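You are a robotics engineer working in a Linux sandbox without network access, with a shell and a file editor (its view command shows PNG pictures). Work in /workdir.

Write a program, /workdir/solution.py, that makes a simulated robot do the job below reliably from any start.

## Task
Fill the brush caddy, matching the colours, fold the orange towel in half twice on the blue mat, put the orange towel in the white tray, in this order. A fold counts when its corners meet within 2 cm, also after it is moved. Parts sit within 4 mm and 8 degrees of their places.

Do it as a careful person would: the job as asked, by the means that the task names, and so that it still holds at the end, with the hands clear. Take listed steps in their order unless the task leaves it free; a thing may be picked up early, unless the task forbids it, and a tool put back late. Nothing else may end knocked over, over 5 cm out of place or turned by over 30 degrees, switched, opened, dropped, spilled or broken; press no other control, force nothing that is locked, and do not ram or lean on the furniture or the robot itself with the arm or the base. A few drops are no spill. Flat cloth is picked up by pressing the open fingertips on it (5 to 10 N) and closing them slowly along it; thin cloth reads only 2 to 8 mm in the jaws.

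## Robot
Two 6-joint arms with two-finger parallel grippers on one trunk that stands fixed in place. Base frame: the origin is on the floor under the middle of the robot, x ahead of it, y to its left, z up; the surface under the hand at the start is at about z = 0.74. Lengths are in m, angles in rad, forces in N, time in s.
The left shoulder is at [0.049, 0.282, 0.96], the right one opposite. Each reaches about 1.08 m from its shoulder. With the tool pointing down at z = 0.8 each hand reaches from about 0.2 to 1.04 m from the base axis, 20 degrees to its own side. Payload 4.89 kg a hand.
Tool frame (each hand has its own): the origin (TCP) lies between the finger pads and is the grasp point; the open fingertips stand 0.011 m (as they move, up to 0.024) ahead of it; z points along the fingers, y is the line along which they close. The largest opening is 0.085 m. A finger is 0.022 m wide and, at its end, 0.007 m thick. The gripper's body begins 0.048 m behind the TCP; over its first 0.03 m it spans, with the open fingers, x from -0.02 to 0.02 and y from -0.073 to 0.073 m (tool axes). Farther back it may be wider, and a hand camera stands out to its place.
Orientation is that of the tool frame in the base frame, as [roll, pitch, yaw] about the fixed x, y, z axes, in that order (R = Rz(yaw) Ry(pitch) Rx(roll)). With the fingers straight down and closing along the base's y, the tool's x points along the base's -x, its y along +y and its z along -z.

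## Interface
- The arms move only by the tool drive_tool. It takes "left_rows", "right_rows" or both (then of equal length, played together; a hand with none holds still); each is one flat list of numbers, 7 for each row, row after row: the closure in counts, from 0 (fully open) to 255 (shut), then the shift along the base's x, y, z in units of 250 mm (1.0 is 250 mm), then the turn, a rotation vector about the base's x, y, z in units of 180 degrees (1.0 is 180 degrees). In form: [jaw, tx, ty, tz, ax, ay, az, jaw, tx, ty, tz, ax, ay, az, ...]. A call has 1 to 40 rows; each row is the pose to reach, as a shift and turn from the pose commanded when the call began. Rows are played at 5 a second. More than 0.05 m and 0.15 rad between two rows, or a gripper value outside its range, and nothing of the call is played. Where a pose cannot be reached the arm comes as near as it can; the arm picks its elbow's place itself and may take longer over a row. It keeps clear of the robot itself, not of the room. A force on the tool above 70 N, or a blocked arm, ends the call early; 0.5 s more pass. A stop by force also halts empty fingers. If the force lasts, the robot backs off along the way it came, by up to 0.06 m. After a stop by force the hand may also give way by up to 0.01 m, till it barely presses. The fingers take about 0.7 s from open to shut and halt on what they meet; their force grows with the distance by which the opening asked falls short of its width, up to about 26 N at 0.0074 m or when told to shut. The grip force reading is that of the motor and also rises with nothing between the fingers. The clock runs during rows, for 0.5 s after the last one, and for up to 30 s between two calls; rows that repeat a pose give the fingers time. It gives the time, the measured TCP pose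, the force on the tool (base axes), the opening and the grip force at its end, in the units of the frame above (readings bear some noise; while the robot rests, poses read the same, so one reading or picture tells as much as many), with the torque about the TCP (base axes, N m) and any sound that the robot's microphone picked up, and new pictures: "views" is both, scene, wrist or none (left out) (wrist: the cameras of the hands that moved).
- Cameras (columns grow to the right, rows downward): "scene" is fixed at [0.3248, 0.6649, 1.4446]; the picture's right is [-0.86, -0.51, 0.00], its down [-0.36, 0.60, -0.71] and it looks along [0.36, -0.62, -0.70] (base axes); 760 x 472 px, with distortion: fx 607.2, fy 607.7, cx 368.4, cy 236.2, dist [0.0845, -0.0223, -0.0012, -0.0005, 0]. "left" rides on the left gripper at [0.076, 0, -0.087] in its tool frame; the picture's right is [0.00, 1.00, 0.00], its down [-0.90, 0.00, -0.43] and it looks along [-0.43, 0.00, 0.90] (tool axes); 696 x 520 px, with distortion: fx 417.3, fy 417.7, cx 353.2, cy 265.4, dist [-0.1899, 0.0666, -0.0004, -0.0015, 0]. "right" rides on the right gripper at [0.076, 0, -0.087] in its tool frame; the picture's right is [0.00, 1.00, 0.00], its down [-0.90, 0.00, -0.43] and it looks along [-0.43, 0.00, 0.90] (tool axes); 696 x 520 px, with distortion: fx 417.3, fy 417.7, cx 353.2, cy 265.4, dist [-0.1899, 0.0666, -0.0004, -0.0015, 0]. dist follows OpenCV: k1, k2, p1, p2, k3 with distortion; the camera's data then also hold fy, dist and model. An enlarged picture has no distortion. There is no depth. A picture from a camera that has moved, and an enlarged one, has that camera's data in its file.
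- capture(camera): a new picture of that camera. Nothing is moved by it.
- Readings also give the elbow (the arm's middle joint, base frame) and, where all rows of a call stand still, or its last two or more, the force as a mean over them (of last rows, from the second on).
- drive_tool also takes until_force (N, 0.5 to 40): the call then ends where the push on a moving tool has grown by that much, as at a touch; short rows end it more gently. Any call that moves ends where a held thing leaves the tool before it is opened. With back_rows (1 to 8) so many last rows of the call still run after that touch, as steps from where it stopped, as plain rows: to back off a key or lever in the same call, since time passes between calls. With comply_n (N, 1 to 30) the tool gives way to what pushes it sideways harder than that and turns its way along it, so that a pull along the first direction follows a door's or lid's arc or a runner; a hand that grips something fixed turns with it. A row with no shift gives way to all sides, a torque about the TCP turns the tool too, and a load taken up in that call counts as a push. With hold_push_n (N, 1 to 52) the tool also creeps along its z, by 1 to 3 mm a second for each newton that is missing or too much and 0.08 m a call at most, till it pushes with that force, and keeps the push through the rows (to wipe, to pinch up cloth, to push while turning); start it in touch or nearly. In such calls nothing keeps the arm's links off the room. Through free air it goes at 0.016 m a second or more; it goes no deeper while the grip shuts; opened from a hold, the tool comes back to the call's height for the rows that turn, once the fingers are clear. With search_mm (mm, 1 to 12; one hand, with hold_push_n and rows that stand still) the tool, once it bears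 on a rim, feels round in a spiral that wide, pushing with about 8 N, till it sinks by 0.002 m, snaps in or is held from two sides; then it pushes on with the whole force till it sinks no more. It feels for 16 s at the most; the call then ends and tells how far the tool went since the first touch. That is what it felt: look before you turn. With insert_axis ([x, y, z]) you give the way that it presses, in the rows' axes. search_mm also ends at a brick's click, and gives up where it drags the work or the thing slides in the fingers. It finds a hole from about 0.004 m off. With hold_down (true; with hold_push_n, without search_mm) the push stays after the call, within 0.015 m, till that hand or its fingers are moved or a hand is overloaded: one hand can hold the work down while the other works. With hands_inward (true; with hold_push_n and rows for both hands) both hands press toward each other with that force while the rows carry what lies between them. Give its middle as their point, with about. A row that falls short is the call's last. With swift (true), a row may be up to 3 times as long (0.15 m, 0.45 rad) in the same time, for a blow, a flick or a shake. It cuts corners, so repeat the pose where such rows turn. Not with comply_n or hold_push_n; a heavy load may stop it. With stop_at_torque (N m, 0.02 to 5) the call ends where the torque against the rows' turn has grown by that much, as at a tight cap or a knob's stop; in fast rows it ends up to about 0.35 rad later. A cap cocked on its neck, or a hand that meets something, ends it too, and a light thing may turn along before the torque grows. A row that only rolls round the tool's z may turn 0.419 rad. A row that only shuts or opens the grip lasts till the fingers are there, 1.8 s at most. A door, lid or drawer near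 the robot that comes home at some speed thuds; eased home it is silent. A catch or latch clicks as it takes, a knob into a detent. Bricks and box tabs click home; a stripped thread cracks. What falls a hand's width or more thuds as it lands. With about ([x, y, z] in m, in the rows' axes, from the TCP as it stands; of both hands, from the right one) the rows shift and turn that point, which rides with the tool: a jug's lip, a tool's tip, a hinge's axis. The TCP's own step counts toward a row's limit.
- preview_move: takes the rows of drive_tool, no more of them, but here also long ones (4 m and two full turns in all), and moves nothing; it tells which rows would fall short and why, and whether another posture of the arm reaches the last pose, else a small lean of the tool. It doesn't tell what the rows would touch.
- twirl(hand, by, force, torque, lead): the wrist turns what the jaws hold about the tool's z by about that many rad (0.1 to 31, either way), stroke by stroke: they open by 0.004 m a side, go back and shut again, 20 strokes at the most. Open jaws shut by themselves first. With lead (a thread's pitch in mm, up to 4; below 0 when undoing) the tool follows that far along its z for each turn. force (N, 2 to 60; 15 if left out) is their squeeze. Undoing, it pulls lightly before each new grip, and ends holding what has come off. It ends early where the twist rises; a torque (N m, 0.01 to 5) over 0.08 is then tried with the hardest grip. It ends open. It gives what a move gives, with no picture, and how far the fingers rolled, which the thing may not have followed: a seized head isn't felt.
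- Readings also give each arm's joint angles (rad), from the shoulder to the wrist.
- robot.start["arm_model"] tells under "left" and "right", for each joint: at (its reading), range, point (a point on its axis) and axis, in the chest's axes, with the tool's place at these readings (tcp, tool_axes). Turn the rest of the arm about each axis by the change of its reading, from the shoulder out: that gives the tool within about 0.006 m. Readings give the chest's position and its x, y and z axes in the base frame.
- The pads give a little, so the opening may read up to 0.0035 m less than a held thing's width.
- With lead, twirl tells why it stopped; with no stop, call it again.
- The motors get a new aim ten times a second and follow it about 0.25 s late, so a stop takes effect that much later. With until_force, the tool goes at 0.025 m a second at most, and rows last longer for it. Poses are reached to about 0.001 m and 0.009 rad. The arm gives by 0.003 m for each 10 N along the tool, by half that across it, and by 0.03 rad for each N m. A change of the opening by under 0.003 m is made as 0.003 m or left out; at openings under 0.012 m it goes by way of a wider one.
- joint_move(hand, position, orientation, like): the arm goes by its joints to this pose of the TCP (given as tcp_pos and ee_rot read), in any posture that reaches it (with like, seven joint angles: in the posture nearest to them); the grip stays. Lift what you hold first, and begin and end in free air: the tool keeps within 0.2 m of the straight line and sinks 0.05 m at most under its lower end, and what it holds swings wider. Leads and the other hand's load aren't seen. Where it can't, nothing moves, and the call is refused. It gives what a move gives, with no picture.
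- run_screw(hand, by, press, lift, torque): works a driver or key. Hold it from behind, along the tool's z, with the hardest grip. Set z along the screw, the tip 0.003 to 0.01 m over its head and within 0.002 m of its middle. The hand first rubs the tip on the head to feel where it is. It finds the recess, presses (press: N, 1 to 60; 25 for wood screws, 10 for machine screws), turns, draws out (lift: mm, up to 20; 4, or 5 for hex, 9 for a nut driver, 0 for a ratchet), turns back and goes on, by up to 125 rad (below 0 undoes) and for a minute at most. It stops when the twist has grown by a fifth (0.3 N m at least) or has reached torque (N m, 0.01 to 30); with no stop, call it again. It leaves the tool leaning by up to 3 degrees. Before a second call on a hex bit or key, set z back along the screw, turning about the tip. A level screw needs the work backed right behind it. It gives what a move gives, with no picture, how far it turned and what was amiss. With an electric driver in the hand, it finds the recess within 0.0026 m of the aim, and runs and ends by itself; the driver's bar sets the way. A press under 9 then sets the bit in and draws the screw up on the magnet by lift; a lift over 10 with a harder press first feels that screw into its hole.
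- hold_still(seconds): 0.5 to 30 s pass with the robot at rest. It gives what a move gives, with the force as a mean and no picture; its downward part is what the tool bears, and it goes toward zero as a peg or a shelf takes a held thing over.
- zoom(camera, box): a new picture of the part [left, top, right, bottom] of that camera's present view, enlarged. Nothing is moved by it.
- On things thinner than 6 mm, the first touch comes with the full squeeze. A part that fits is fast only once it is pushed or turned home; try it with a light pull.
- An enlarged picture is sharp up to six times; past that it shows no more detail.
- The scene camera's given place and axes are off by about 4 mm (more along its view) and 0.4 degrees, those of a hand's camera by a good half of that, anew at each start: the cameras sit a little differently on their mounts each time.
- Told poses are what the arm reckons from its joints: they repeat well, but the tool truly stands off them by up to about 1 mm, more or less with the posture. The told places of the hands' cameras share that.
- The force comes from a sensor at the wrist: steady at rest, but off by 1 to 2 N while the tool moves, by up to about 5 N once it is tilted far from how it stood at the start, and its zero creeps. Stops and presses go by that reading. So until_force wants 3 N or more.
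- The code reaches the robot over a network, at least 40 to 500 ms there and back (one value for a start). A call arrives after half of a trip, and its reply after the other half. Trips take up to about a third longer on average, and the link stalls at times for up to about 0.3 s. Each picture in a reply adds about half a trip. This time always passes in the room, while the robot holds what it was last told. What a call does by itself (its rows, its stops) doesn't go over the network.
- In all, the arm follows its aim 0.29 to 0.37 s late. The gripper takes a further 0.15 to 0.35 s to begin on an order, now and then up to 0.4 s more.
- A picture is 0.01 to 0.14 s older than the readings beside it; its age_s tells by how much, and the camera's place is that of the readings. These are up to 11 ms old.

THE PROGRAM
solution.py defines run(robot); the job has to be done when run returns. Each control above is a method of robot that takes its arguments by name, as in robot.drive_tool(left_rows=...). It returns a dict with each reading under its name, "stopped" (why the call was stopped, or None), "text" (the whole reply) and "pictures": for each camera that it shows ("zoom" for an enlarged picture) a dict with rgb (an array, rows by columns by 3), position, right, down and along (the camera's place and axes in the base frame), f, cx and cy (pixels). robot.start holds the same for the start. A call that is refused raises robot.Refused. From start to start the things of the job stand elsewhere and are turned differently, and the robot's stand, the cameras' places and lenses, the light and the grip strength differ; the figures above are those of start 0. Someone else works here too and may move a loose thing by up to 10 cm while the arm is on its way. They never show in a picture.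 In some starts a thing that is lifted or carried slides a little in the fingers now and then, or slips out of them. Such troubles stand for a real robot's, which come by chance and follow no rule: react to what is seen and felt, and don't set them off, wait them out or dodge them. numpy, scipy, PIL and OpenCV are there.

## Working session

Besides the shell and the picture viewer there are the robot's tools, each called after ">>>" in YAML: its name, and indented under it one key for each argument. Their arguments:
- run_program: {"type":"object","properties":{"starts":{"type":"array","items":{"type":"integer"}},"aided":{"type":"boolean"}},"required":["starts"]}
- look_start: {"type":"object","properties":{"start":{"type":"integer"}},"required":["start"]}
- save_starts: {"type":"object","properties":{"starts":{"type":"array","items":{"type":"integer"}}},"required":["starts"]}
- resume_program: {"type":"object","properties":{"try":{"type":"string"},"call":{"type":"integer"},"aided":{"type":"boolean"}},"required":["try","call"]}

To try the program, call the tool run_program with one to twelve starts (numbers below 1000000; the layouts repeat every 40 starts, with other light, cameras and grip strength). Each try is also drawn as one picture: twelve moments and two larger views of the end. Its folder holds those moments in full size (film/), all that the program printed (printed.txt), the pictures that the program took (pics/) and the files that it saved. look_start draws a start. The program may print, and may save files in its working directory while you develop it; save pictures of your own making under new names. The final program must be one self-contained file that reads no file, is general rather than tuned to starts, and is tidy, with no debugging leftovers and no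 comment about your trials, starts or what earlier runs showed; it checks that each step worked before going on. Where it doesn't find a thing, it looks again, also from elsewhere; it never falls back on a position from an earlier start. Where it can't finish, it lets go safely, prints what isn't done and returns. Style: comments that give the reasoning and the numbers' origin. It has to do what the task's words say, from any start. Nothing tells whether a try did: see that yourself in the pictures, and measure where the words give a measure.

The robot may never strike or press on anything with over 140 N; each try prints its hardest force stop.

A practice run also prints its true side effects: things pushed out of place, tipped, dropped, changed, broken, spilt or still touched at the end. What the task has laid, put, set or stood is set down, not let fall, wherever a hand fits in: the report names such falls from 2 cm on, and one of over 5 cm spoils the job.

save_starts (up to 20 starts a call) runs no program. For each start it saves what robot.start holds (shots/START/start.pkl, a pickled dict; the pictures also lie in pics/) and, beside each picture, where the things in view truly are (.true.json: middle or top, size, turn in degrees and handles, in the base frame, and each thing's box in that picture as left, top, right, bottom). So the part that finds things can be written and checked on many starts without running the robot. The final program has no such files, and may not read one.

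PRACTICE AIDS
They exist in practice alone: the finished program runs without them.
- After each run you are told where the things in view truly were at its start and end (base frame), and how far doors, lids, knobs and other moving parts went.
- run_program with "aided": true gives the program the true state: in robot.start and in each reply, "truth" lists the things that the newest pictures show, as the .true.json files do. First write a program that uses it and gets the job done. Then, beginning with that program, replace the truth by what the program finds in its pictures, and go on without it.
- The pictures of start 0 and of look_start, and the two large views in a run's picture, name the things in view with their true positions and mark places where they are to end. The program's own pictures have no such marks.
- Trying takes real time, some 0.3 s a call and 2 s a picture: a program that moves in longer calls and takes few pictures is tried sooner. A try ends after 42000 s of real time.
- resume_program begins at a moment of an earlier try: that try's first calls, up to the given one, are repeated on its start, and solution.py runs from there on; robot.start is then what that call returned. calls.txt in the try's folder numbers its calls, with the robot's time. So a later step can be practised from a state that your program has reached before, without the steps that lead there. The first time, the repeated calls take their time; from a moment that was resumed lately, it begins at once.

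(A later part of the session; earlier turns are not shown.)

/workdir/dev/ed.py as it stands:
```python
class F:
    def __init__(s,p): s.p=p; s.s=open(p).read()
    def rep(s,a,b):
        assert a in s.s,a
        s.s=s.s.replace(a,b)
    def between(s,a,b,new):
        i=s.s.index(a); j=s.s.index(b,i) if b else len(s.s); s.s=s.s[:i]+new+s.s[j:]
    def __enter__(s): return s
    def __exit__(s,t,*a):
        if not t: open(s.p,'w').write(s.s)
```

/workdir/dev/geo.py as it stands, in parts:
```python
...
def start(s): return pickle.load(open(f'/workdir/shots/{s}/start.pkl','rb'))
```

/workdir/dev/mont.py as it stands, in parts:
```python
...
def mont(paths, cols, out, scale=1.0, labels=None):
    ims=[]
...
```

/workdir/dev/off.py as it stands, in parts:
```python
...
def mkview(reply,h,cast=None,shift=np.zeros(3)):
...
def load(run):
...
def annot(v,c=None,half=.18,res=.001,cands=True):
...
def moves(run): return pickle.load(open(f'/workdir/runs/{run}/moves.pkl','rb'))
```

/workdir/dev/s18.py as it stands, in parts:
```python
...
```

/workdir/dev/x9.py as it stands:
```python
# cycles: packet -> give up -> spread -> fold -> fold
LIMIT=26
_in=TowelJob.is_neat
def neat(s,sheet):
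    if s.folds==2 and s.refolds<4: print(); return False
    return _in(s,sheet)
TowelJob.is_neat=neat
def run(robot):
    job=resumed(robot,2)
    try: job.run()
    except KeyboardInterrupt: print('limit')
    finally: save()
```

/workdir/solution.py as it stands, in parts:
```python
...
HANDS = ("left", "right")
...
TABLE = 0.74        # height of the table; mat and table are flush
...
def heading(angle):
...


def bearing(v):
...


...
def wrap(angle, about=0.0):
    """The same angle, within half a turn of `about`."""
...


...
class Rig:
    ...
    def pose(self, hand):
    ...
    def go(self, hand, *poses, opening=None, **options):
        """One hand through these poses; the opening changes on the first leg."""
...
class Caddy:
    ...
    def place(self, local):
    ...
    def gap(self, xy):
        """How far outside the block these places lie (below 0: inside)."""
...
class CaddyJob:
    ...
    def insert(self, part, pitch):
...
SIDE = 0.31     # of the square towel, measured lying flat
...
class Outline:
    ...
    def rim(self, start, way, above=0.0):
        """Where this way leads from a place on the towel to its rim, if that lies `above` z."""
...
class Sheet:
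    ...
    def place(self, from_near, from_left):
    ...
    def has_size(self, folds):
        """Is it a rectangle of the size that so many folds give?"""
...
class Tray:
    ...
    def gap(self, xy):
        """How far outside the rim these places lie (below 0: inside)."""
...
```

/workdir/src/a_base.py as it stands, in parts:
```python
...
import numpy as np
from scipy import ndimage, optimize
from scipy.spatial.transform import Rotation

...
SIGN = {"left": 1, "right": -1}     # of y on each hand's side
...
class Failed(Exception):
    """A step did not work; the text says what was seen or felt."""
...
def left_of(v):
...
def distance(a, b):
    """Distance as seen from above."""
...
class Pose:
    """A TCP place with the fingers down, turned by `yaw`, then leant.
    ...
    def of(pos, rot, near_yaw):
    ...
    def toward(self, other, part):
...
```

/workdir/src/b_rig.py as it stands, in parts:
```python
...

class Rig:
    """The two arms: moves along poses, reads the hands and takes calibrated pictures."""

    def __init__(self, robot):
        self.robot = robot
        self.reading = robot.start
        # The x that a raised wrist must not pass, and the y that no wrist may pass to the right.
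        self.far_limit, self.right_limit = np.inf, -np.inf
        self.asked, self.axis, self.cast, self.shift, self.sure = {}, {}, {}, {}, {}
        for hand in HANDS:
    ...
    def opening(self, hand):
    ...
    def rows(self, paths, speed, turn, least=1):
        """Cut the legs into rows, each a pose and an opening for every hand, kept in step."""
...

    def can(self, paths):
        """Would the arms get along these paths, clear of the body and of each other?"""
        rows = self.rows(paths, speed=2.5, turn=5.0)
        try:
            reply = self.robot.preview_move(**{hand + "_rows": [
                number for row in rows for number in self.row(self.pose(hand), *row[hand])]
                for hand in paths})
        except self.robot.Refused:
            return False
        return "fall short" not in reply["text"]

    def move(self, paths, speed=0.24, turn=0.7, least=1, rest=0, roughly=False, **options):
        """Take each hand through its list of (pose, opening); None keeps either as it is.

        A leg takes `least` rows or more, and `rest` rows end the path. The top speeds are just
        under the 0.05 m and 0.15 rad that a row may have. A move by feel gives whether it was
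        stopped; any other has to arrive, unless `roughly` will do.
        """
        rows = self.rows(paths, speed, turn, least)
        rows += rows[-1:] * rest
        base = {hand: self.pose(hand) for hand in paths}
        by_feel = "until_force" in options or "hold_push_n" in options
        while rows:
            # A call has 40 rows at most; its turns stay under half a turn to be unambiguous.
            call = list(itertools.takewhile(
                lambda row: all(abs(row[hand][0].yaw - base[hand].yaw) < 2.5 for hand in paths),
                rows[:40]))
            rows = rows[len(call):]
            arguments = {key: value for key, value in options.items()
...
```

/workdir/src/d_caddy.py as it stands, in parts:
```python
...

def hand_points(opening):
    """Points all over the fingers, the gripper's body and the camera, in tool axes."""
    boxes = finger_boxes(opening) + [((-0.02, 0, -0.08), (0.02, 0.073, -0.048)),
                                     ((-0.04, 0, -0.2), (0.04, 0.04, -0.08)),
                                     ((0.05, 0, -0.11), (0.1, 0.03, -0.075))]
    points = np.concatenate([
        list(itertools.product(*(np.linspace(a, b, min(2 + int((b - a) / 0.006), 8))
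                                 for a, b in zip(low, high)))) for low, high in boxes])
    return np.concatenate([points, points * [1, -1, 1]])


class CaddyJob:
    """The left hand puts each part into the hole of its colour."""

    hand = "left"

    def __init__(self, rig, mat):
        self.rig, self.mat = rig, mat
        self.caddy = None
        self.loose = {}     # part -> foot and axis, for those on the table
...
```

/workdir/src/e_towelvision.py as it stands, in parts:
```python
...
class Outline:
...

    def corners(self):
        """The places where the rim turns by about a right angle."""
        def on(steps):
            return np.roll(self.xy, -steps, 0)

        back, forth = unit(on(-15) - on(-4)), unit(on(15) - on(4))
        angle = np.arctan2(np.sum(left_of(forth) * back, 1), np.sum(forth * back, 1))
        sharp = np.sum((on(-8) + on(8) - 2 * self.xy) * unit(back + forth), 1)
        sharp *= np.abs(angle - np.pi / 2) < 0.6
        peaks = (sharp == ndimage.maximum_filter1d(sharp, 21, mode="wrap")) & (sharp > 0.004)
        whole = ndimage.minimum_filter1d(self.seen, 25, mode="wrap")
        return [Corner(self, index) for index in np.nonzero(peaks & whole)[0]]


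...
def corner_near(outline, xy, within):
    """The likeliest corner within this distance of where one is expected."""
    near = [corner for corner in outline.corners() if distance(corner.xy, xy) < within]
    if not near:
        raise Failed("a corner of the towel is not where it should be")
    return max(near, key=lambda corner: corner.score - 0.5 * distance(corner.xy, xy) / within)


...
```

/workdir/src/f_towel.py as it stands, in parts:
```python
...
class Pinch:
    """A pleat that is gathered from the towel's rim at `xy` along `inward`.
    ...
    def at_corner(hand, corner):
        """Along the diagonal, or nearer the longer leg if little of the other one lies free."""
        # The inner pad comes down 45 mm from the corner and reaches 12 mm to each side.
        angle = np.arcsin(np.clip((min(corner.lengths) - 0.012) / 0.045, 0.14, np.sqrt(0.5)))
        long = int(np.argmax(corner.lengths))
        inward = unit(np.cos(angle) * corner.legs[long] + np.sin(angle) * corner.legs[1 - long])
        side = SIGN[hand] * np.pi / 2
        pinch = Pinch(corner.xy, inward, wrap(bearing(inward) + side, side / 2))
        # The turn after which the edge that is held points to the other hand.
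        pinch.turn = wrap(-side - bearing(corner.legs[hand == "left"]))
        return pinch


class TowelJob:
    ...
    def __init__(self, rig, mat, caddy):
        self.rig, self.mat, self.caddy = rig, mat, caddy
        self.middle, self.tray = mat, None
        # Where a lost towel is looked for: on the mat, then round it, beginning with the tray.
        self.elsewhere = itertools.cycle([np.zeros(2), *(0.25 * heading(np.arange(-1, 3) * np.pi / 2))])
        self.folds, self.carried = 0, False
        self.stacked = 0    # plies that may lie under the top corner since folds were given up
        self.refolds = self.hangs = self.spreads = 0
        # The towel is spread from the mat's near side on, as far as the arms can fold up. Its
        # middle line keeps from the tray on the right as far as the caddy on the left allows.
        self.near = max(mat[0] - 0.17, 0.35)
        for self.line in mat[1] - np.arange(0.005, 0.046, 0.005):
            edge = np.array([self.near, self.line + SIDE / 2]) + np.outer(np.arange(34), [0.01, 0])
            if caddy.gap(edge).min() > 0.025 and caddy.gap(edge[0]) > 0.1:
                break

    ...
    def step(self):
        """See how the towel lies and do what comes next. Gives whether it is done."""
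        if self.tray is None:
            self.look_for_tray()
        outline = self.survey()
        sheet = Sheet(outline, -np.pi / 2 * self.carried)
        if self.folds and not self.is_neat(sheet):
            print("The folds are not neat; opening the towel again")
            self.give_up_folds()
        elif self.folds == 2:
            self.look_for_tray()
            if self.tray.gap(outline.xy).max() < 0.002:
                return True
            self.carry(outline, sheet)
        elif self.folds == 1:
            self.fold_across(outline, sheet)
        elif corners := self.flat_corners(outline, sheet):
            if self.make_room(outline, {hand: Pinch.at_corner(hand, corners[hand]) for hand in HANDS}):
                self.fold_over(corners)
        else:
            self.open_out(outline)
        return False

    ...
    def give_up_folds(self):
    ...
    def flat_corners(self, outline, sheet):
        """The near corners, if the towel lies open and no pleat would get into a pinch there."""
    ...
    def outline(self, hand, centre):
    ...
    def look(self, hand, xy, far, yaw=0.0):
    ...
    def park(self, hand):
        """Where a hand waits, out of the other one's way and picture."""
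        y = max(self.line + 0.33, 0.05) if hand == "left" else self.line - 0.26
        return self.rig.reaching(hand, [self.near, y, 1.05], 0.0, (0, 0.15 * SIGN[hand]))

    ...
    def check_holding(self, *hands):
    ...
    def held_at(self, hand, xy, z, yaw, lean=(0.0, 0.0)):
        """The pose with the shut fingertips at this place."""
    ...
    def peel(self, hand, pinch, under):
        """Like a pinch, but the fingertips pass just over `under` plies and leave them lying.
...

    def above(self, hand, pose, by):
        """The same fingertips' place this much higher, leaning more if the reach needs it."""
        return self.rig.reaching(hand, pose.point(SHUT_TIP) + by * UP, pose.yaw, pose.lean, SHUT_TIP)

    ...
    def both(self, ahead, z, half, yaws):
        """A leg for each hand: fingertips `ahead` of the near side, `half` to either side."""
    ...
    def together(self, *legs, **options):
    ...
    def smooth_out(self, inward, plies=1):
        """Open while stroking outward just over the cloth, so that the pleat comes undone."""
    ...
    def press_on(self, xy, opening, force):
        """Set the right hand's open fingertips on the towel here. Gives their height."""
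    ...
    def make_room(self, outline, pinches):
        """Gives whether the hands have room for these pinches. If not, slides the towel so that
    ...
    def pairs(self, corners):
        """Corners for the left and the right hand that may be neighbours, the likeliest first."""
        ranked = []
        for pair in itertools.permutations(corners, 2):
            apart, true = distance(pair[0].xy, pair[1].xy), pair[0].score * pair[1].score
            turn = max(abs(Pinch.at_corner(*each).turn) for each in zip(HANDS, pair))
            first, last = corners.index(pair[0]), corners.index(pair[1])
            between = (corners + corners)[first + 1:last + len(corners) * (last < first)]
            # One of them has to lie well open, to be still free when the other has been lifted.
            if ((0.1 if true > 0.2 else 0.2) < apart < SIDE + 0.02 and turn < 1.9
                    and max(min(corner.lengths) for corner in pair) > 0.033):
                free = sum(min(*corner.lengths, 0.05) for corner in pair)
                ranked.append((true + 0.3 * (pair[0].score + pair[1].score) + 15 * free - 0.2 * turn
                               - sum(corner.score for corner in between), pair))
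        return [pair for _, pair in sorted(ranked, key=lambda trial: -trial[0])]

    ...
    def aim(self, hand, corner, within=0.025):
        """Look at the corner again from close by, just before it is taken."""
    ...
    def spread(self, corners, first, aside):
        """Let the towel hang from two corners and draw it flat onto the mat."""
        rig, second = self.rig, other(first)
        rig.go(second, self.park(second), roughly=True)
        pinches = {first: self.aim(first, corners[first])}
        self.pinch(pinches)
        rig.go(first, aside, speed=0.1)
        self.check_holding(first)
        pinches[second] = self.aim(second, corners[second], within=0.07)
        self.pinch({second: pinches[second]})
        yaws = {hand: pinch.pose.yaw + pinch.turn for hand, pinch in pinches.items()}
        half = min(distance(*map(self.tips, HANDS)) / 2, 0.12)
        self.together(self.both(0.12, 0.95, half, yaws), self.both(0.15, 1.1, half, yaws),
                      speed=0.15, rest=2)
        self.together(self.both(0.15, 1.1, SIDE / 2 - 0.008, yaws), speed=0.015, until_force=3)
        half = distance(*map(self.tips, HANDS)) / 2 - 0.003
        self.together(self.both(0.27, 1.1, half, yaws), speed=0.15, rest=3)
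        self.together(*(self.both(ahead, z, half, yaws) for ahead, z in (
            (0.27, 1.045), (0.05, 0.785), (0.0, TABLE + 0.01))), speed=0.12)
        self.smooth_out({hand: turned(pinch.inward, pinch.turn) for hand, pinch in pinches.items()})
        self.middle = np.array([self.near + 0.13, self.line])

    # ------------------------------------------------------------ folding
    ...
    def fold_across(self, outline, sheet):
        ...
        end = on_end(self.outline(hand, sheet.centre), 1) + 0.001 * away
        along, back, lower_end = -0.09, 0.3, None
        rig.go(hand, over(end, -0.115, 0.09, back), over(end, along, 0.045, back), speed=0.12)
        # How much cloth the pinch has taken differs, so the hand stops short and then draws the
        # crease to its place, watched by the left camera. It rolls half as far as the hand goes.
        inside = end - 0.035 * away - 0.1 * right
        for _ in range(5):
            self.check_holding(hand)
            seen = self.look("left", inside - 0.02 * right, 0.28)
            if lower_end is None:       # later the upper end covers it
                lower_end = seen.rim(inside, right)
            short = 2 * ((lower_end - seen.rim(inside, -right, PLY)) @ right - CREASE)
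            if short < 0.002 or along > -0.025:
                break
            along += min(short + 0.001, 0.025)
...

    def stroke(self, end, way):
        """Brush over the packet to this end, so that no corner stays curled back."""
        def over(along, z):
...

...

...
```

```bash
cd /workdir && python dev/s18.py 060_start96 | cut -c1-900; python - <<'EOF'
import pickle,numpy as np
np.set_printoptions(precision=3,suppress=True,linewidth=200)
M=pickle.load(open('runs/060_start96/moves.pkl','rb'))
for tag,goal,r in M:
    if 413<r['time_s']<432: print(tag,goal,r['right_tcp_pos'],r['right_ee_rot'],r['right_joint angles'],r['text'][:150].replace('\n',' ') if 'short' in r['text'] else '')
EOF
```

```text
[(0, 'step', 'r', 320), (1, 'step', 'r', 320), (2, 'sv', 'r', 323), (3, 'survey', 'r', 323), (4, 'sv', 'r', 326), (5, 'survey', 'r', 326), (6, 'sv', 'r', 328), (7, 'survey', 'r', 328), (8, 'hang_out', 'r', 330), (9, 'aim', 'r', 330), (10, 'sv', 'r', 359), (11, 'survey', 'r', 359), (12, 'sv', 'r', 360), (13, 'survey', 'r', 360), (14, 'sv', 'r', 362), (15, 'survey', 'r', 362), (16, 'sv', 'r', 363), (17, 'survey', 'r', 363), (18, 'spread', 'l', 368), (19, 'aim', 'l', 368), (20, 'spread', 'r', 381), (21, 'aim', 'r', 381), (22, 'spread', 'r', 382), (23, 'aim', 'r', 382), (24, 'sv', 'r', 412), (25, 'survey', 'r', 412), (26, 'sv', 'r', 413), (27, 'survey', 'r', 413), (28, 'hang_out', 'r', 419), (29, 'aim', 'r', 419), (30, 'sv', 'r', 433), (31, 'survey', 'r', 433), (32, 'hang_out', 'r', 438), (33, 'aim', 'r', 438), (34, 'sv', 'r', 453), (35, 'survey', 'r', 453), (36, 'hang_out', 'r', 458), (37, 
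aim {'right': array([ 0.468, -0.05 ,  0.888])} [0.483, -0.0584, 0.902] [3.112, -0.237, 0.551] [0.468, 0.222, 0.0, 2.077, 2.538, 1.581, 3.06] time_s: 418.6 left_tcp_pos: [0.575, 0.2045, 1.0504] left_ee_rot: [2.986, 0.002, 3.137] left_contact_force: [-0.3, 0.3, 0.5] left_moment: [-0.05, -0.07
let_go {'left': None} [0.4861, -0.059, 0.8994] [3.112, -0.218, 0.553] [0.466, 0.234, 0.0, 2.061, 2.515, 1.581, 3.056] 
let_go/rise {'left': array([0.575, 0.204, 1.05 ])} [0.4861, -0.059, 0.8993] [3.112, -0.218, 0.553] [0.466, 0.234, 0.0, 2.061, 2.515, 1.581, 3.056] 
let_go {'left': array([0.575, 0.205, 1.05 ])} [0.4861, -0.059, 0.8994] [3.112, -0.218, 0.553] [0.466, 0.234, 0.0, 2.061, 2.515, 1.581, 3.056] 
let_go {'right': None} [0.4861, -0.059, 0.8994] [3.112, -0.218, 0.553] [0.466, 0.234, 0.0, 2.061, 2.515, 1.581, 3.056] 
let_go/rise {'right': array([ 0.486, -0.059,  0.9  ])} [0.4861, -0.059, 0.8994] [3.112, -0.218, 0.553] [0.466, 0.234, 0.0, 2.061, 2.515, 1.581, 3.056] 
let_go {'right': array([ 0.575, -0.385,  1.05 ])} [0.5749, -0.3848, 1.0502] [-2.995, -0.005, 3.141] [-0.124, 0.056, 0.0, 1.763, 1.831, 1.716, -0.126] 
step/sv/survey {'left': array([0.575, 0.205, 1.05 ])} [0.5749, -0.3847, 1.0502] [-2.995, -0.005, 3.14] [-0.124, 0.056, 0.0, 1.763, 1.831, 1.717, -0.124] 
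```

```bash
cd /workdir && python - <<'EOF'
exec(open('/workdir/dev/off.py').read())
import gc
def pick(run,idx):
    L=pickle.load(open(f'runs/{run}/log.pkl','rb')); out=[]
    for i in idx:
        tag,h,r,cast,sh=L[i]; v=mkview(r,h,cast,sh); tr=r['truth']; v.T={t['name']:t for t in (tr['things'] if isinstance(tr,dict) else tr)}
        out.append((annot(v,half=.25,res=.0014),f'{run} {i}'))
    return out
P=pick('060_start96',[16,26])+pick('058_start99',[69,77,89])
L=pickle.load(open('runs/058_start87/log.pkl','rb')); k=[i for i,x in enumerate(L) if 'hang_out' in x[0]][-1]; j=[i for i,x in enumerate(L) if i>k and 'spread' in x[0]][0]-1; del L
P+=pick('058_start87',[j])
mont([p[0] for p in P],3,'view/a.png',1,[p[1] for p in P])
EOF
```

```text
(no output)
```

View /workdir/view/a.png

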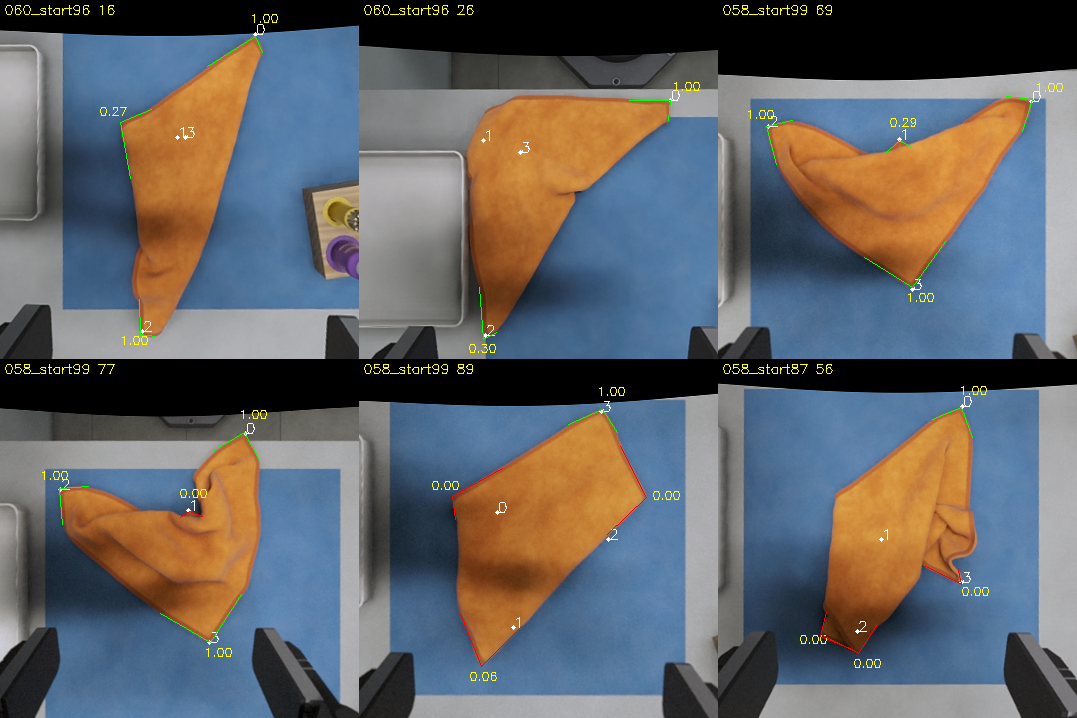

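```bash
cd /workdir && python - <<'EOF'
import pickle,glob
st=pickle.load(open(sorted(glob.glob('shots/*/start.pkl'))[0],'rb'))
print(st['arm_model']['right']['range'])
EOF
grep -n "def open_out" -A 62 src/f_towel.py
```

```text
[[-2.96706, 2.96706], [-1.65806, 1.95477], [0.0, 0.0], [0.03491, 2.86234], [-1.15192, 4.76475], [-2.96706, 2.96706], [-3.05433, 3.05433]]
378:    def open_out(self, outline):
379-        """Spread the towel by two corners; or else hang it out by one, to bare its neighbours."""
380-        corners = outline.corners()
381-        # A spreading counts 2, or 1 if it broke off. When that has left the towel mostly doubled,
382-        # the corners were no neighbours, and the same would come of taking them again.
383-        worth_it = not self.stacked and self.spreads < (6 if outline.area > 0.7 * SIDE ** 2 else 2)
384-        for pair in self.pairs(corners)[:worth_it]:
385-            held = dict(zip(HANDS, pair))
386-            pinches = {hand: Pinch.at_corner(hand, held[hand]) for hand in HANDS}
387-            if not self.make_room(outline, pinches):
388-                return
389-            # The more covered corner is taken first, as lifting the other one might bury it.
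390-            first = min(HANDS, key=lambda hand: min(*held[hand].lengths, 0.04))
391-            if aside := self.aside(first, held, pinches):
392-                self.spreads += 1
393-                self.spread(held, first, aside)
394-                self.spreads += 1
395-                return
396-        true = [corner for corner in corners if corner.score > 0.4]
397-        corner = max(true, key=lambda corner: min(*corner.lengths, 0.05), default=None)
398-        if not corner:
399-            self.hang_out(outline)
400-        elif self.make_room(outline, {"right": Pinch.at_corner("right", corner)}):
401-            self.hang_out(outline, corner)
402-
403-    def hang_out(self, outline, corner=None):
404-        """Lift the towel by a corner, or by a pleat of its top ply, and draw it out on the mat."""
405-        rig, hand = self.rig, "right"
406-        self.give_up_folds()
407-        self.hangs, self.spreads = self.hangs + 1, 0
408-        if corner:
409-            # Corners on top of each other would stay so; every other time that is allowed for.
410-            pinch, stacked = self.aim(hand, corner), max(self.stacked, 1 - self.hangs % 2)
411-            if not any(self.peel(hand, pinch, under) for under in range(stacked, 0, -1)):
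412-                self.pinch({hand: pinch})
413-            self.stacked = 0
414-        else:
415-            z = self.press_on(outline.middle, 0.05, 3)
416-            rig.go(hand, self.held_at(hand, outline.middle, z, 0.0), opening=0.0, least=7, rest=2)
417-        self.check_holding(hand)
418-        # The diagonal runs to the near left, so that an edge may come to face the robot.
419-        end, axis = np.array([self.near + 0.01, self.line + 0.09]), heading(-0.5)
420-        yaw = bearing(axis) - np.pi / 2 if corner else 0.0
421-        rig.go(hand, self.above(hand, rig.pose(hand), 0.2), *(
422-            self.held_at(hand, end + along * axis, TABLE + z, yaw) for along, z in ((0.2, 0.46), (0.36, 0.45))),
423-            speed=0.15, rest=3)
424-        self.check_holding(hand)
425-        rig.go(hand, *(self.held_at(hand, end + along * axis, TABLE + z, yaw)
426-                       for along, z in ((0.36, 0.39), (0.05, 0.05), (0, 0.012))), speed=0.12)
427-        self.smooth_out({hand: axis})
428-        self.middle = end + 0.17 * axis
429-
430-    def aim(self, hand, corner, within=0.025):
431-        """Look at the corner again from close by, just before it is taken."""
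432-        yaw = Pinch.at_corner(hand, corner).pose.yaw
433-        for _ in range(2):
434-            seen = corner_near(self.look(hand, corner.xy, 0.25, yaw), corner.xy, within)
435-            moved, corner, within = distance(seen.xy, corner.xy), seen, 0.025
436-            if moved < 0.03:
437-                break
438-        pinch = Pinch.at_corner(hand, corner)
439-        if self.room(hand, pinch) < 0.003:
440-            raise Failed(f"the {hand} hand has no room at its corner")
```

```bash
cd /workdir && cat > /tmp/p.py <<'EOF'
import pickle,glob,sys,collections,numpy as np
W=collections.defaultdict(list)
for pat in ('045','046','058'):
  for run in sorted(glob.glob('runs/'+pat+'*')):
    M=pickle.load(open(run+'/moves.pkl','rb'))
    for (tag,goal,r),nxt in zip(M,M[1:]):
        if tag.endswith('spread/pinch') and not nxt[0].endswith('pinch'):
            for h in goal: j=r[h+'_joint angles']; W[h].append(((j[6]-j[0])*(1 if h=='left' else -1),j[6]))
for k,v in W.items(): print(k,np.percentile(v,[0,5,25,50,75,95,100],axis=0).T.round(2))
EOF
python /tmp/p.py
```

```text
left [[-0.7  -0.24  0.66  0.91  1.08  1.3   1.35]
 [-0.4   0.1   1.23  1.61  1.77  1.98  2.07]]
right [[-2.3  -1.93 -0.26  0.04  0.23  0.5   1.08]
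 [-0.93 -0.61 -0.25 -0.02  0.34  2.4   2.8 ]]
```

```bash
cd /workdir && cat > /tmp/e.py <<'EOF'
import sys; sys.path.insert(0,'dev')
from ed import F
with F('src/f_towel.py') as f:
    f.rep('''        pinch = Pinch(corner.xy, inward, wrap(bearing(inward) + side, side / 2))
''','''        yaw = wrap(bearing(inward) + side)
        # Past 2.2 rad the wrist may come to its stop, so the fingers swap their parts.
        pinch = Pinch(corner.xy, inward, wrap(yaw + np.pi * (abs(yaw) > 2.2)))
''')
    f.rep('''            turn = max(abs(Pinch.at_corner(*each).turn) for each in zip(HANDS, pair))
''','''            pinches = list(map(Pinch.at_corner, HANDS, pair))
            turn = max(abs(pinch.turn) for pinch in pinches)
            swapped = max(abs(pinch.pose.yaw + pinch.turn) for pinch in pinches) > np.pi / 2
''')
    f.rep("and turn < 1.9\n","and turn < 1.9 and not swapped\n")
    f.rep('''        elif corners := self.flat_corners(outline, sheet):''','''        elif self.stacked == 3 and sheet.has_size(2) and self.tray.gap(sheet.centre) > 0.05:
            self.unfold(outline, sheet)
        elif corners := self.flat_corners(outline, sheet):''')
    f.rep('''    def above(self, hand, pose, by):''','''    def take_top(self, hand, pinch, stacked):
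        """Take the top ply alone, where up to so many others lie under it."""
        if not any(self.peel(hand, pinch, under) for under in range(stacked, 0, -1)):
            self.pinch({hand: pinch})

    def above(self, hand, pose, by):''')
    f.rep("worth_it = not self.stacked and self.spreads","worth_it = self.stacked < 2 and self.spreads")
    f.rep('''                self.spread(held, first, aside)
                self.spreads += 1
''','''                self.spread(held, first, aside)
                self.spreads, self.stacked = self.spreads + 1, 0
''')
    f.between('''        true = [corner for corner in corners if corner.score > 0.4]''','''        self.check_holding(hand)
        rig.go(hand, *(self.held_at(hand, end + along * axis, TABLE + z, yaw)
''','''        true = sorted((corner for corner in corners if corner.score > 0.4),
                      key=lambda corner: -min(*corner.lengths, 0.05))
        # A corner that couldn't be taken is passed over the next time.
        corner = (true + [None])[self.misses % (len(true) + 1)]
        if not corner or self.make_room(outline, {"right": Pinch.at_corner("right", corner)}):
            self.hang_out(outline, corner)

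    def hang_out(self, outline, corner=None):
        """Lift the towel by a corner, or by a pleat in its middle, and draw it out on the mat."""
        rig, hand = self.rig, "right"
        self.give_up_folds()
        self.misses += 1
        # The diagonal runs to the near left, so that an edge may come to face the robot.
        end, axis, yaw = np.array([self.near + 0.01, self.line + 0.09]), heading(-0.5), 0.0
        if corner:
            # Corners on top of each other would stay so; every other time that is allowed for.
            pinch = self.aim(hand, corner)
            self.take_top(hand, pinch, max(self.stacked, self.hangs % 2))
            self.stacked, yaw = 0, bearing(axis) + wrap(pinch.pose.yaw - bearing(pinch.inward))
        else:
            z = self.press_on(outline.middle, 0.05, 3)
            rig.go(hand, self.held_at(hand, outline.middle, z, yaw), opening=0.0, least=7, rest=2)
        self.check_holding(hand)
        self.hangs, self.spreads, self.misses = self.hangs + 1, 0, 0
        rig.go(hand, self.above(hand, rig.pose(hand), 0.2),
               *(self.held_at(hand, end + along * axis, TABLE + z, yaw)
                 for along, z in ((0.2, 0.46), (0.36, 0.45))), speed=0.15, rest=3)
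''')
    f.rep("self.refolds = self.hangs = self.spreads = 0","self.refolds = self.hangs = self.spreads = self.misses = 0")
    f.rep('''        self.pinch(pinches)
        rig.go(first, aside''','''        self.take_top(first, pinches[first], self.stacked)
        rig.go(first, aside''')
    f.rep("self.pinch({second: pinches[second]})","self.take_top(second, pinches[second], self.stacked)")
    f.rep('''    def stroke(self, end, way):''','''    def unfold(self, outline, sheet):
        """Take the packet's upper half back to the left, so that it is a strip again."""
        hand, right, yaw = "right", sheet.right, bearing(sheet.away)
        end = outline.rim(sheet.place(0.05, sheet.width / 2), right)
        pinch = Pinch(end, -right, yaw, plies=2)
        if not self.make_room(outline, {hand: pinch}):
            return
        self.stacked = 2        # if this fails, it is hung out instead
        if self.peel(hand, pinch, 2):
            self.rig.go(hand, *(self.held_at(hand, end - along * right, TABLE + z, yaw) for along, z in (
                (0.07, 0.07), (0.15, 0.13), (0.23, 0.08), (0.28, 0.022))), speed=0.1)
            self.check_holding(hand)
            self.smooth_out({hand: right}, plies=2)
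            self.stacked, self.middle = 1, sheet.centre - SIDE / 4 * right

    def stroke(self, end, way):''')
EOF
python /tmp/e.py; cat src/*.py dev/hooks.py dev/tail5.py dev/x9.py > solution.py; python -c "import solution"
```

```text
(no output)
```

>>> resume_program:
  try: "058_start96"
  call: 144
  aided: true

```text
start 96: the program ran to its end; ended at 1086 s after 364 calls; force stops 1, the hardest at 85 N; side effects: none; picture: runs/061_start96/film.png
truly, at the start (base frame, m): brush caddy middle [0.829, 0.141, 0.758], turned -81.0 degrees; red dauber brush middle [0.624, 0.354, 0.784], turned 154.0 degrees; green dauber brush middle [0.711, 0.254, 0.784], turned 159.0 degrees; yellow dauber brush middle [0.697, 0.153, 0.784], turned 42.0 degrees; black dauber brush middle [0.68, 0.338, 0.784], turned -162.0 degrees; teal bottle middle [0.614, 0.223, 0.79], turned -31.0 degrees; purple bottle middle [0.568, 0.163, 0.79], turned -85.0 degrees; orange towel middle [0.845, -0.115, 0.759], its own corners [[0.796, -0.014, 0.743], [0.762, -0.122, 0.743], [0.825, -0.258, 0.743], [0.844, -0.037, 0.775]], 32% lying open; blue mat top [0.745, -0.08, 0.74], turned 90.0 degrees; tray top [0.705, -0.43, 0.744], turned -90.0 degrees; white tray middle [0.705, -0.43, 0.755], turned -90.0 degrees
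truly, at the end (base frame, m): brush caddy middle [0.828, 0.141, 0.758], turned -81.0 degrees; red dauber brush middle [0.792, 0.192, 0.792], turned 143.0 degrees; green dauber brush middle [0.8, 0.136, 0.792], turned 117.0 degrees; yellow dauber brush middle [0.809, 0.081, 0.792], turned 4.0 degrees; black dauber brush middle [0.855, 0.145, 0.792], turned -150.0 degrees; teal bottle middle [0.847, 0.201, 0.798], turned -82.0 degrees; purple bottle middle [0.864, 0.09, 0.798], turned -92.0 degrees; orange towel middle [0.65, -0.125, 0.757], its own corners [[0.557, -0.295, 0.76], [0.586, -0.109, 0.75], [0.558, 0.028, 0.748], [0.617, -0.076, 0.748]], 32% lying open; blue mat top [0.745, -0.08, 0.74], turned 90.0 degrees; tray top [0.704, -0.438, 0.744], turned -88.0 degrees
t323 f2 (3,10)(0,-6)(-2,-1)(-3,-3) max 16 est 19 | 
The folds are not neat; opening the towel again
t328 open 0.26 162x171 0.95 | peel2+ t347 open 0.48 160x322 0.91 | spread 1 3 peel1+ peel1+ t397 open 0.53 181x319 0.89 | hang 2 t429 open 0.61 401x220 0.68 | spread 2 1? a corner of the towel is not where it should be; looking again
t466 open 0.68 440x211 0.71 | hang 0 peel1+ t501 open 0.43 412x160 0.63 | spread 0 3 a corner of the towel is not where it should be; looking again
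t534 open 0.44 384x186 0.59 | slide [-0.    0.03] t550 open 0.43 383x183 0.59 | spread 0 3 t601 open 0.94 317x322 0.90 | slide [ 0.   -0.02] t616 open 0.89 318x310 0.89 | t659 f1 (11,-12)(-3,1) | t700 f2 (-6,-5)(-1,4)(6,0)(2,0) max 13 est 11 | 
The folds are not neat; opening the towel again
t704 open 0.27 166x169 0.96 | slide [0.   0.04] t718 open 0.27 166x168 0.96 | peel2+ t739 open 0.38 166x305 0.74 | spread 0 2 peel1+ peel1+ t788 open 0.53 298x281 0.62 | hang 3 t824 open 0.57 383x205 0.71 | slide [-0.03 -0.  ] t838 open 0.58 370x213 0.72 | spread 3 0? a corner of the towel is not where it should be; looking again
t872 open 0.59 382x221 0.68 | spread 2 3 t924 open 1.0 319x317 0.99 | t958 f1 (1,-15)(1,1) | t998 f2 (0,4)(0,2)(2,-8)(-1,3) max 12 est 13 | 
The folds are not neat; opening the towel again
t1003 open 0.26 167x174 0.94 | slide [0.   0.05] t1017 open 0.26 167x172 0.94 | peel2+ t1038 open 0.39 164x309 0.74 | spread 1 0 peel1+ peel1+ t1086 open 0.32 155x342 0.57 | limit
```

```bash
cd /workdir && cat > dev/s36.py <<'EOF'
# s36.py RUN t1,t2,... : last survey picture at or before each time, from above
exec(open('/workdir/dev/off.py').read())
run=sys.argv[1]; L=pickle.load(open(f'runs/{run}/log.pkl','rb')); ims=[];lab=[]
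for t in map(float,sys.argv[2].split(',')):
    tag,h,r,cast,sh=[x for x in L if x[2]['time_s']<=t+.6][-1]
    v=mkview(r,h,cast,sh); tr=r['truth']; v.T={t['name']:t for t in (tr['things'] if isinstance(tr,dict) else tr)}
    ims.append(annot(v,half=.22,res=.0014)); lab.append('%.0f %s %s'%(r['time_s'],h[0],tag[-14:]))
mont(ims,min(len(ims),4),'view/a.png',1,lab)
EOF
cat > dev/s37.py <<'EOF'
# s37.py RUN... : stops that were not asked for, and big forces
import pickle,sys,glob,numpy as np
for pat in sys.argv[1:]:
  for run in sorted(glob.glob('runs/'+pat+'*')):
    for tag,goal,r in pickle.load(open(run+'/moves.pkl','rb')):
        f=max(np.linalg.norm(r[h+'_contact_force']) for h in ('left','right'))
        s=r['stopped'] or ''
        if f>20 or (s and 'grown' not in s and 'touch' not in s): print(run[5:],'%.0f'%r['time_s'],tag,{h:(None if g is None else g.round(3)) for h,g in goal.items()},[r[h+'_tcp_pos'] for h in goal],round(f),s[:110])
EOF
python dev/s37.py 061 | cut -c1-330 | head -8; python dev/s36.py 061_start96 347,397,739,788,1038,1086,616,659
```

```text
061_start96 380 open_out/sp/spread {'left': array([0.725, 0.022, 1.124]), 'right': array([ 0.725, -0.272,  1.124])} [[0.7254, 0.0066, 1.1244], [0.7253, -0.2565, 1.1246]] 2 stopped in row 9 (left hand): the force on the tool changed by as much as was asked; the commanded pose now li
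061_start96 542 mr/make_room/press_on {'right': array([ 0.746, -0.174,  0.758])} [[0.7463, -0.1736, 0.7683]] 1 stopped in row 22 (right hand): the force on the tool changed by as much as was asked; the commanded pose now 
061_start96 585 open_out/sp/spread {'left': array([0.725, 0.022, 1.124]), 'right': array([ 0.725, -0.272,  1.124])} [[0.7248, -0.0018, 1.125], [0.7249, -0.2487, 1.124]] 2 stopped in row 11 (left hand): the force on the tool changed by as much as was asked; the commanded pose now l
061_start96 610 mr/make_room/press_on {'right': array([ 0.684, -0.115,  0.758])} [[0.6848, -0.1148, 0.761]] 2 stopped in row 23 (right hand): the force on the tool changed by as much as was asked; the commanded pose now 
061_start96 711 mr/make_room/press_on {'right': array([ 0.681, -0.209,  0.758])} [[0.6813, -0.2095, 0.7722]] 3 stopped in row 21 (right hand): the force on the tool changed by as much as was asked; the commanded pose now 
061_start96 769 open_out/sp/spread {'left': array([0.725, 0.022, 1.124]), 'right': array([ 0.725, -0.272,  1.124])} [[0.7253, 0.015, 1.1248], [0.7253, -0.2651, 1.1251]] 2 stopped in row 9 (left hand): the force on the tool changed by as much as was asked; the commanded pose now li
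061_start96 832 mr/make_room/press_on {'right': array([ 0.734, -0.124,  0.758])} [[0.7345, -0.1237, 0.7673]] 3 stopped in row 23 (right hand): the force on the tool changed by as much as was asked; the commanded pose now 
061_start96 907 open_out/sp/spread {'left': array([0.725, 0.022, 1.124]), 'right': array([ 0.725, -0.272,  1.124])} [[0.7252, 0.0118, 1.1257], [0.7248, -0.2613, 1.1242]] 3 stopped in row 12 (right hand): the force on the tool changed by as much as was asked; the commanded pose now 
```

View /workdir/view/a.png

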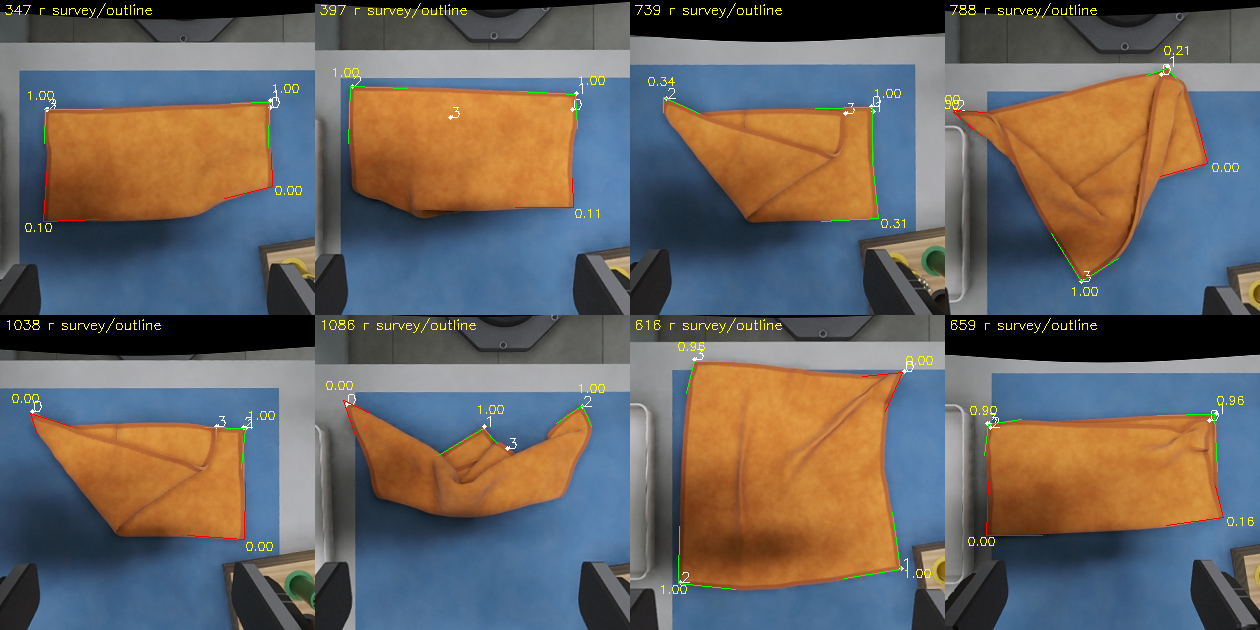

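```bash
cd /workdir && sed -i "s/and 'grown' not in s and 'touch' not in s/and 'as was asked' not in s/" dev/s37.py && python dev/s37.py 061 | cut -c1-330 | head -8; python - <<'EOF'
import pickle
L=pickle.load(open('runs/061_start96/log.pkl','rb'))
print([(x[1][0],round(x[2]['time_s'])) for x in L if x[0].endswith('aim/outline')])
EOF
```

```text
061_start96 976 fold_across {'left': array([ 0.667, -0.162,  0.917])} [[0.6614, -0.1399, 0.9248]] 3 stopped in row 10 (left hand): the force on the tool passed its limit at 85 N (the readings are from after the
[('l', 353), ('r', 366), ('r', 399), ('l', 435), ('r', 447), ('r', 469), ('r', 505), ('l', 518), ('l', 520), ('l', 556), ('r', 569), ('r', 742), ('l', 754), ('r', 791), ('l', 844), ('r', 856), ('l', 877), ('r', 891), ('r', 1041), ('l', 1053)]
```

```bash
cd /workdir && cat > dev/s38.py <<'EOF'
# least hand-to-hand gap per kind of move (ends and a few places between)
exec(open('/workdir/dev/off.py').read())
import collections
from scipy.spatial import cKDTree
WR=np.array([[.045*np.cos(a),.045*np.sin(a),z] for a in np.linspace(0,6.28,12) for z in np.arange(-.3,-.1,.02)])
def cloud(p,w): return p.pos+np.concatenate([hand_points(max(w,0))[::3],WR])@p.rot.T
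def pose(r,h):
    j=r[h+'_joint angles']; return Pose.of(r[h+'_tcp_pos'],Rotation.from_euler('xyz',r[h+'_ee_rot']).as_matrix(),SIGN[h]*(j[6]-j[0]))
G=collections.defaultdict(list)
for pat in sys.argv[1:]:
  for run in sorted(glob.glob('runs/'+pat+'*')):
    M=moves(run[5:])
    for (_,_,a),(tag,goal,b) in zip(M,M[1:]):
        if min(distance(x['left_tcp_pos'],x['right_tcp_pos']) for x in (a,b))>.4: continue
        g=min(cKDTree(cloud(pose(a,'left').toward(pose(b,'left'),p),b['left_grip_width'])).query(cloud(pose(a,'right').toward(pose(b,'right'),p),b['right_grip_width']))[0].min() for p in (.33,.66,1))
        G['/'.join(tag.split('/')[-2:])].append((round(g*1e3),run[5:],round(b['time_s'])))
for k,v in sorted(G.items(),key=lambda x:min(x[1])):
    if min(v)[0]<70: print(k,len(v),sorted(v)[:3])
EOF
python dev/s38.py 058 061; python dev/s36.py 061_start96 429,447,501,518,520,838,844,856
```

```text
step/fold_across 59 [(0, '058_start96', 299), (1, '058_start92', 356), (1, '058_start98', 322)]
lower_half 27 [(1, '058_start98', 321), (2, '058_start83', 375), (2, '058_start85', 393)]
sp/spread 111 [(1, '058_start99', 664), (1, '058_start99', 727), (1, '061_start96', 904)]
fold_across 8 [(1, '061_start96', 676), (1, '061_start96', 976), (2, '061_start96', 679)]
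smooth_out/rise 39 [(3, '061_start96', 344), (4, '061_start96', 1034), (10, '061_start96', 735)]
sv/survey 49 [(3, '061_start96', 345), (4, '061_start96', 1034), (11, '061_start96', 736)]
unfold/smooth_out 3 [(8, '061_start96', 1032), (10, '061_start96', 343), (15, '061_start96', 734)]
spread/pinch 136 [(26, '058_start87', 226), (28, '058_start87', 225), (32, '058_start99', 652)]
spread/smooth_out 19 [(32, '058_start99', 678), (91, '061_start96', 595), (100, '058_start99', 741)]
fold_across/pinch 60 [(35, '058_start96', 284), (37, '058_start87', 380), (37, '058_start96', 286)]
take_top/pinch 26 [(40, '061_start96', 579), (41, '061_start96', 571), (48, '061_start96', 574)]
aim 48 [(47, '058_start84', 458), (63, '058_start83', 288), (76, '061_start96', 520)]
step/fold_over 66 [(47, '061_start96', 632), (48, '058_start84', 513), (48, '058_start98', 278)]
survey 120 [(63, '061_start96', 347), (64, '061_start96', 1037), (65, '061_start96', 738)]
fold_over/pinch 60 [(64, '058_start98', 273), (64, '058_start98', 274), (81, '058_start98', 268)]
pl/peel 16 [(64, '061_start96', 763), (64, '061_start96', 1061), (65, '061_start96', 757)]
step/unfold 3 [(64, '061_start96', 1030), (65, '061_start96', 340), (68, '061_start96', 731)]
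```

View /workdir/view/a.png

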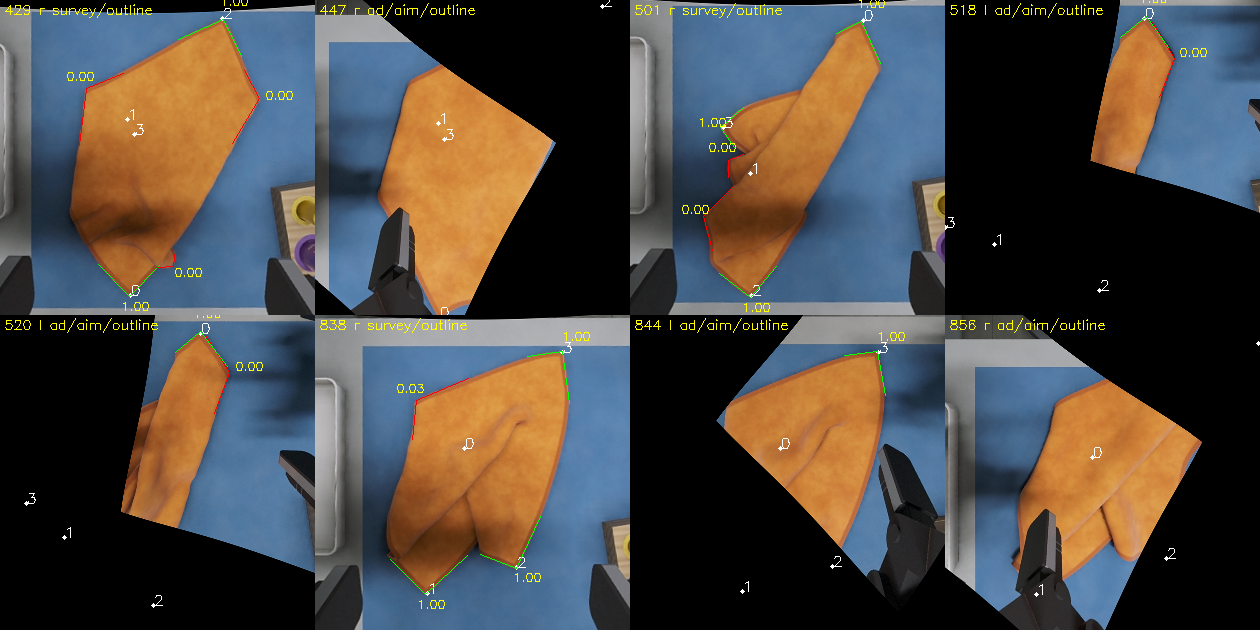

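```bash
cd /workdir && cat > /tmp/e.py <<'EOF'
import sys; sys.path.insert(0,'dev')
from ed import F
with F('src/d_caddy.py') as f:
    i=f.s.index('def hand_points'); j=f.s.index('class CaddyJob'); HP=f.s[i:j]; f.s=f.s[:i]+f.s[j:]
with F('src/a_base.py') as f:
    f.rep("from scipy import ndimage, optimize\n","from scipy import ndimage, optimize, spatial\n")
with F('src/b_rig.py') as f:
    f.rep('''class Rig:
''',HP+'''def hands_gap(states):
    """The gap between the two hands, each given as pose and opening; 3 cm at most."""
    if distance(*(pose.pos for pose, _ in states)) > 0.35:
        return 0.03
    one, two = (pose.pos + hand_points(opening)[::3] @ pose.rot.T for pose, opening in states)
    return min(spatial.KDTree(one).query(two, distance_upper_bound=0.03)[0].min(), 0.03)


class Rig:
''')
    f.rep('''    def can(self, paths):
        """Would the arms get along these paths, clear of the body and of each other?"""
''','''    def hands_meet(self, rows):
        """Would the hands come close to touching? The robot's own guard leaves out the fingers."""
        now = {hand: (self.pose(hand), self.opening(hand)) for hand in HANDS}
        least = min(hands_gap(now.values()) - 0.003, 0.015)
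        return any(hands_gap({**now, **row}.values()) < least for row in rows)

    def can(self, paths):
        """Would the arms get along these paths, clear of the body and of each other?"""
        if self.hands_meet(self.rows(paths, speed=0.24, turn=0.7)):
            return False
''')
    f.rep('''        rows += rows[-1:] * rest
''','''        if self.hands_meet(rows):
            raise Failed("the hands would meet")
        rows += rows[-1:] * rest
''')
with F('src/e_towelvision.py') as f:
    f.rep('''    def corners(self):
        """The places where the rim turns by about a right angle."""''','''    def corners(self, slack=0.6):
        """The places where the rim turns by a right angle, give or take `slack`."""''')
    f.rep("np.abs(angle - np.pi / 2) < 0.6","np.abs(angle - np.pi / 2) < slack")
    f.rep('''    near = [corner for corner in outline.corners() if distance''','''    near = [corner for corner in outline.corners(slack=1.0) if distance''')
with F('src/f_towel.py') as f:
    f.between('''        elif self.stacked == 3 and sheet''','''        elif corners := self.flat_corners''','')
    f.between('''    def unfold(self''','''    def stroke(self''','')
    f.rep('''        if not any(self.peel(hand, pinch, under) for under in range(stacked, 0, -1)):
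''','''        ladder = np.arange(stacked + 0.5, 0.75, -0.5)
        if not any(self.peel(hand, pinch, under) for under in ladder):
''')
    f.rep("max(self.line + 0.33, 0.05)","max(self.line + 0.36, 0.05)")
    f.rep('''seen = self.look("left", inside - 0.02 * right, 0.28)''','''seen = self.look("left", inside - 0.03 * right, 0.32, np.pi / 2)''')
    f.between('''        yaws = {hand: pinch.pose.yaw + pinch.turn''','''        self.together(self.both(0.15, 1.1, SIDE / 2 - 0.008''','''        yaws = {hand: pinch.pose.yaw + pinch.turn for hand, pinch in pinches.items()}
        left, right = map(self.tips, HANDS)
        half, slant = distance(left, right) / 2, wrap(bearing(left - right) - np.pi / 2)

        def swung(rest):
            """The hands go round each other to stand side by side, with this much still to go."""
            middle = rest * (left + right) / 2 + (1 - rest) * np.array([self.near + 0.12, self.line, 0.95])
            return {hand: self.held_at(hand, middle[:2] + SIGN[hand] * half * left_of(heading(rest * slant)),
                                       middle[2], yaws[hand] - rest * pinches[hand].turn) for hand in HANDS}

        self.together(*map(swung, (0.67, 0.33, 0)), self.both(0.15, 1.1, half, yaws), speed=0.15, rest=2)
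''')
EOF
python /tmp/e.py; python - <<'EOF'
import pickle
last=None
for tag,h,r,*_ in pickle.load(open('runs/061_start96/log.pkl','rb')):
    tr=r['truth']; T={t['name']:t for t in (tr['things'] if isinstance(tr,dict) else tr)}.get('white tray')
    if T and T['centre']!=last: last=T['centre']; print(round(r['time_s']),tag,last)
EOF
cat src/*.py dev/hooks.py dev/tail5.py dev/x9.py > solution.py; python -c "import solution"
```

```text
320 step/look_for_tray [0.705, -0.43, 0.755]
958 sv/survey [0.704, -0.438, 0.755]
```

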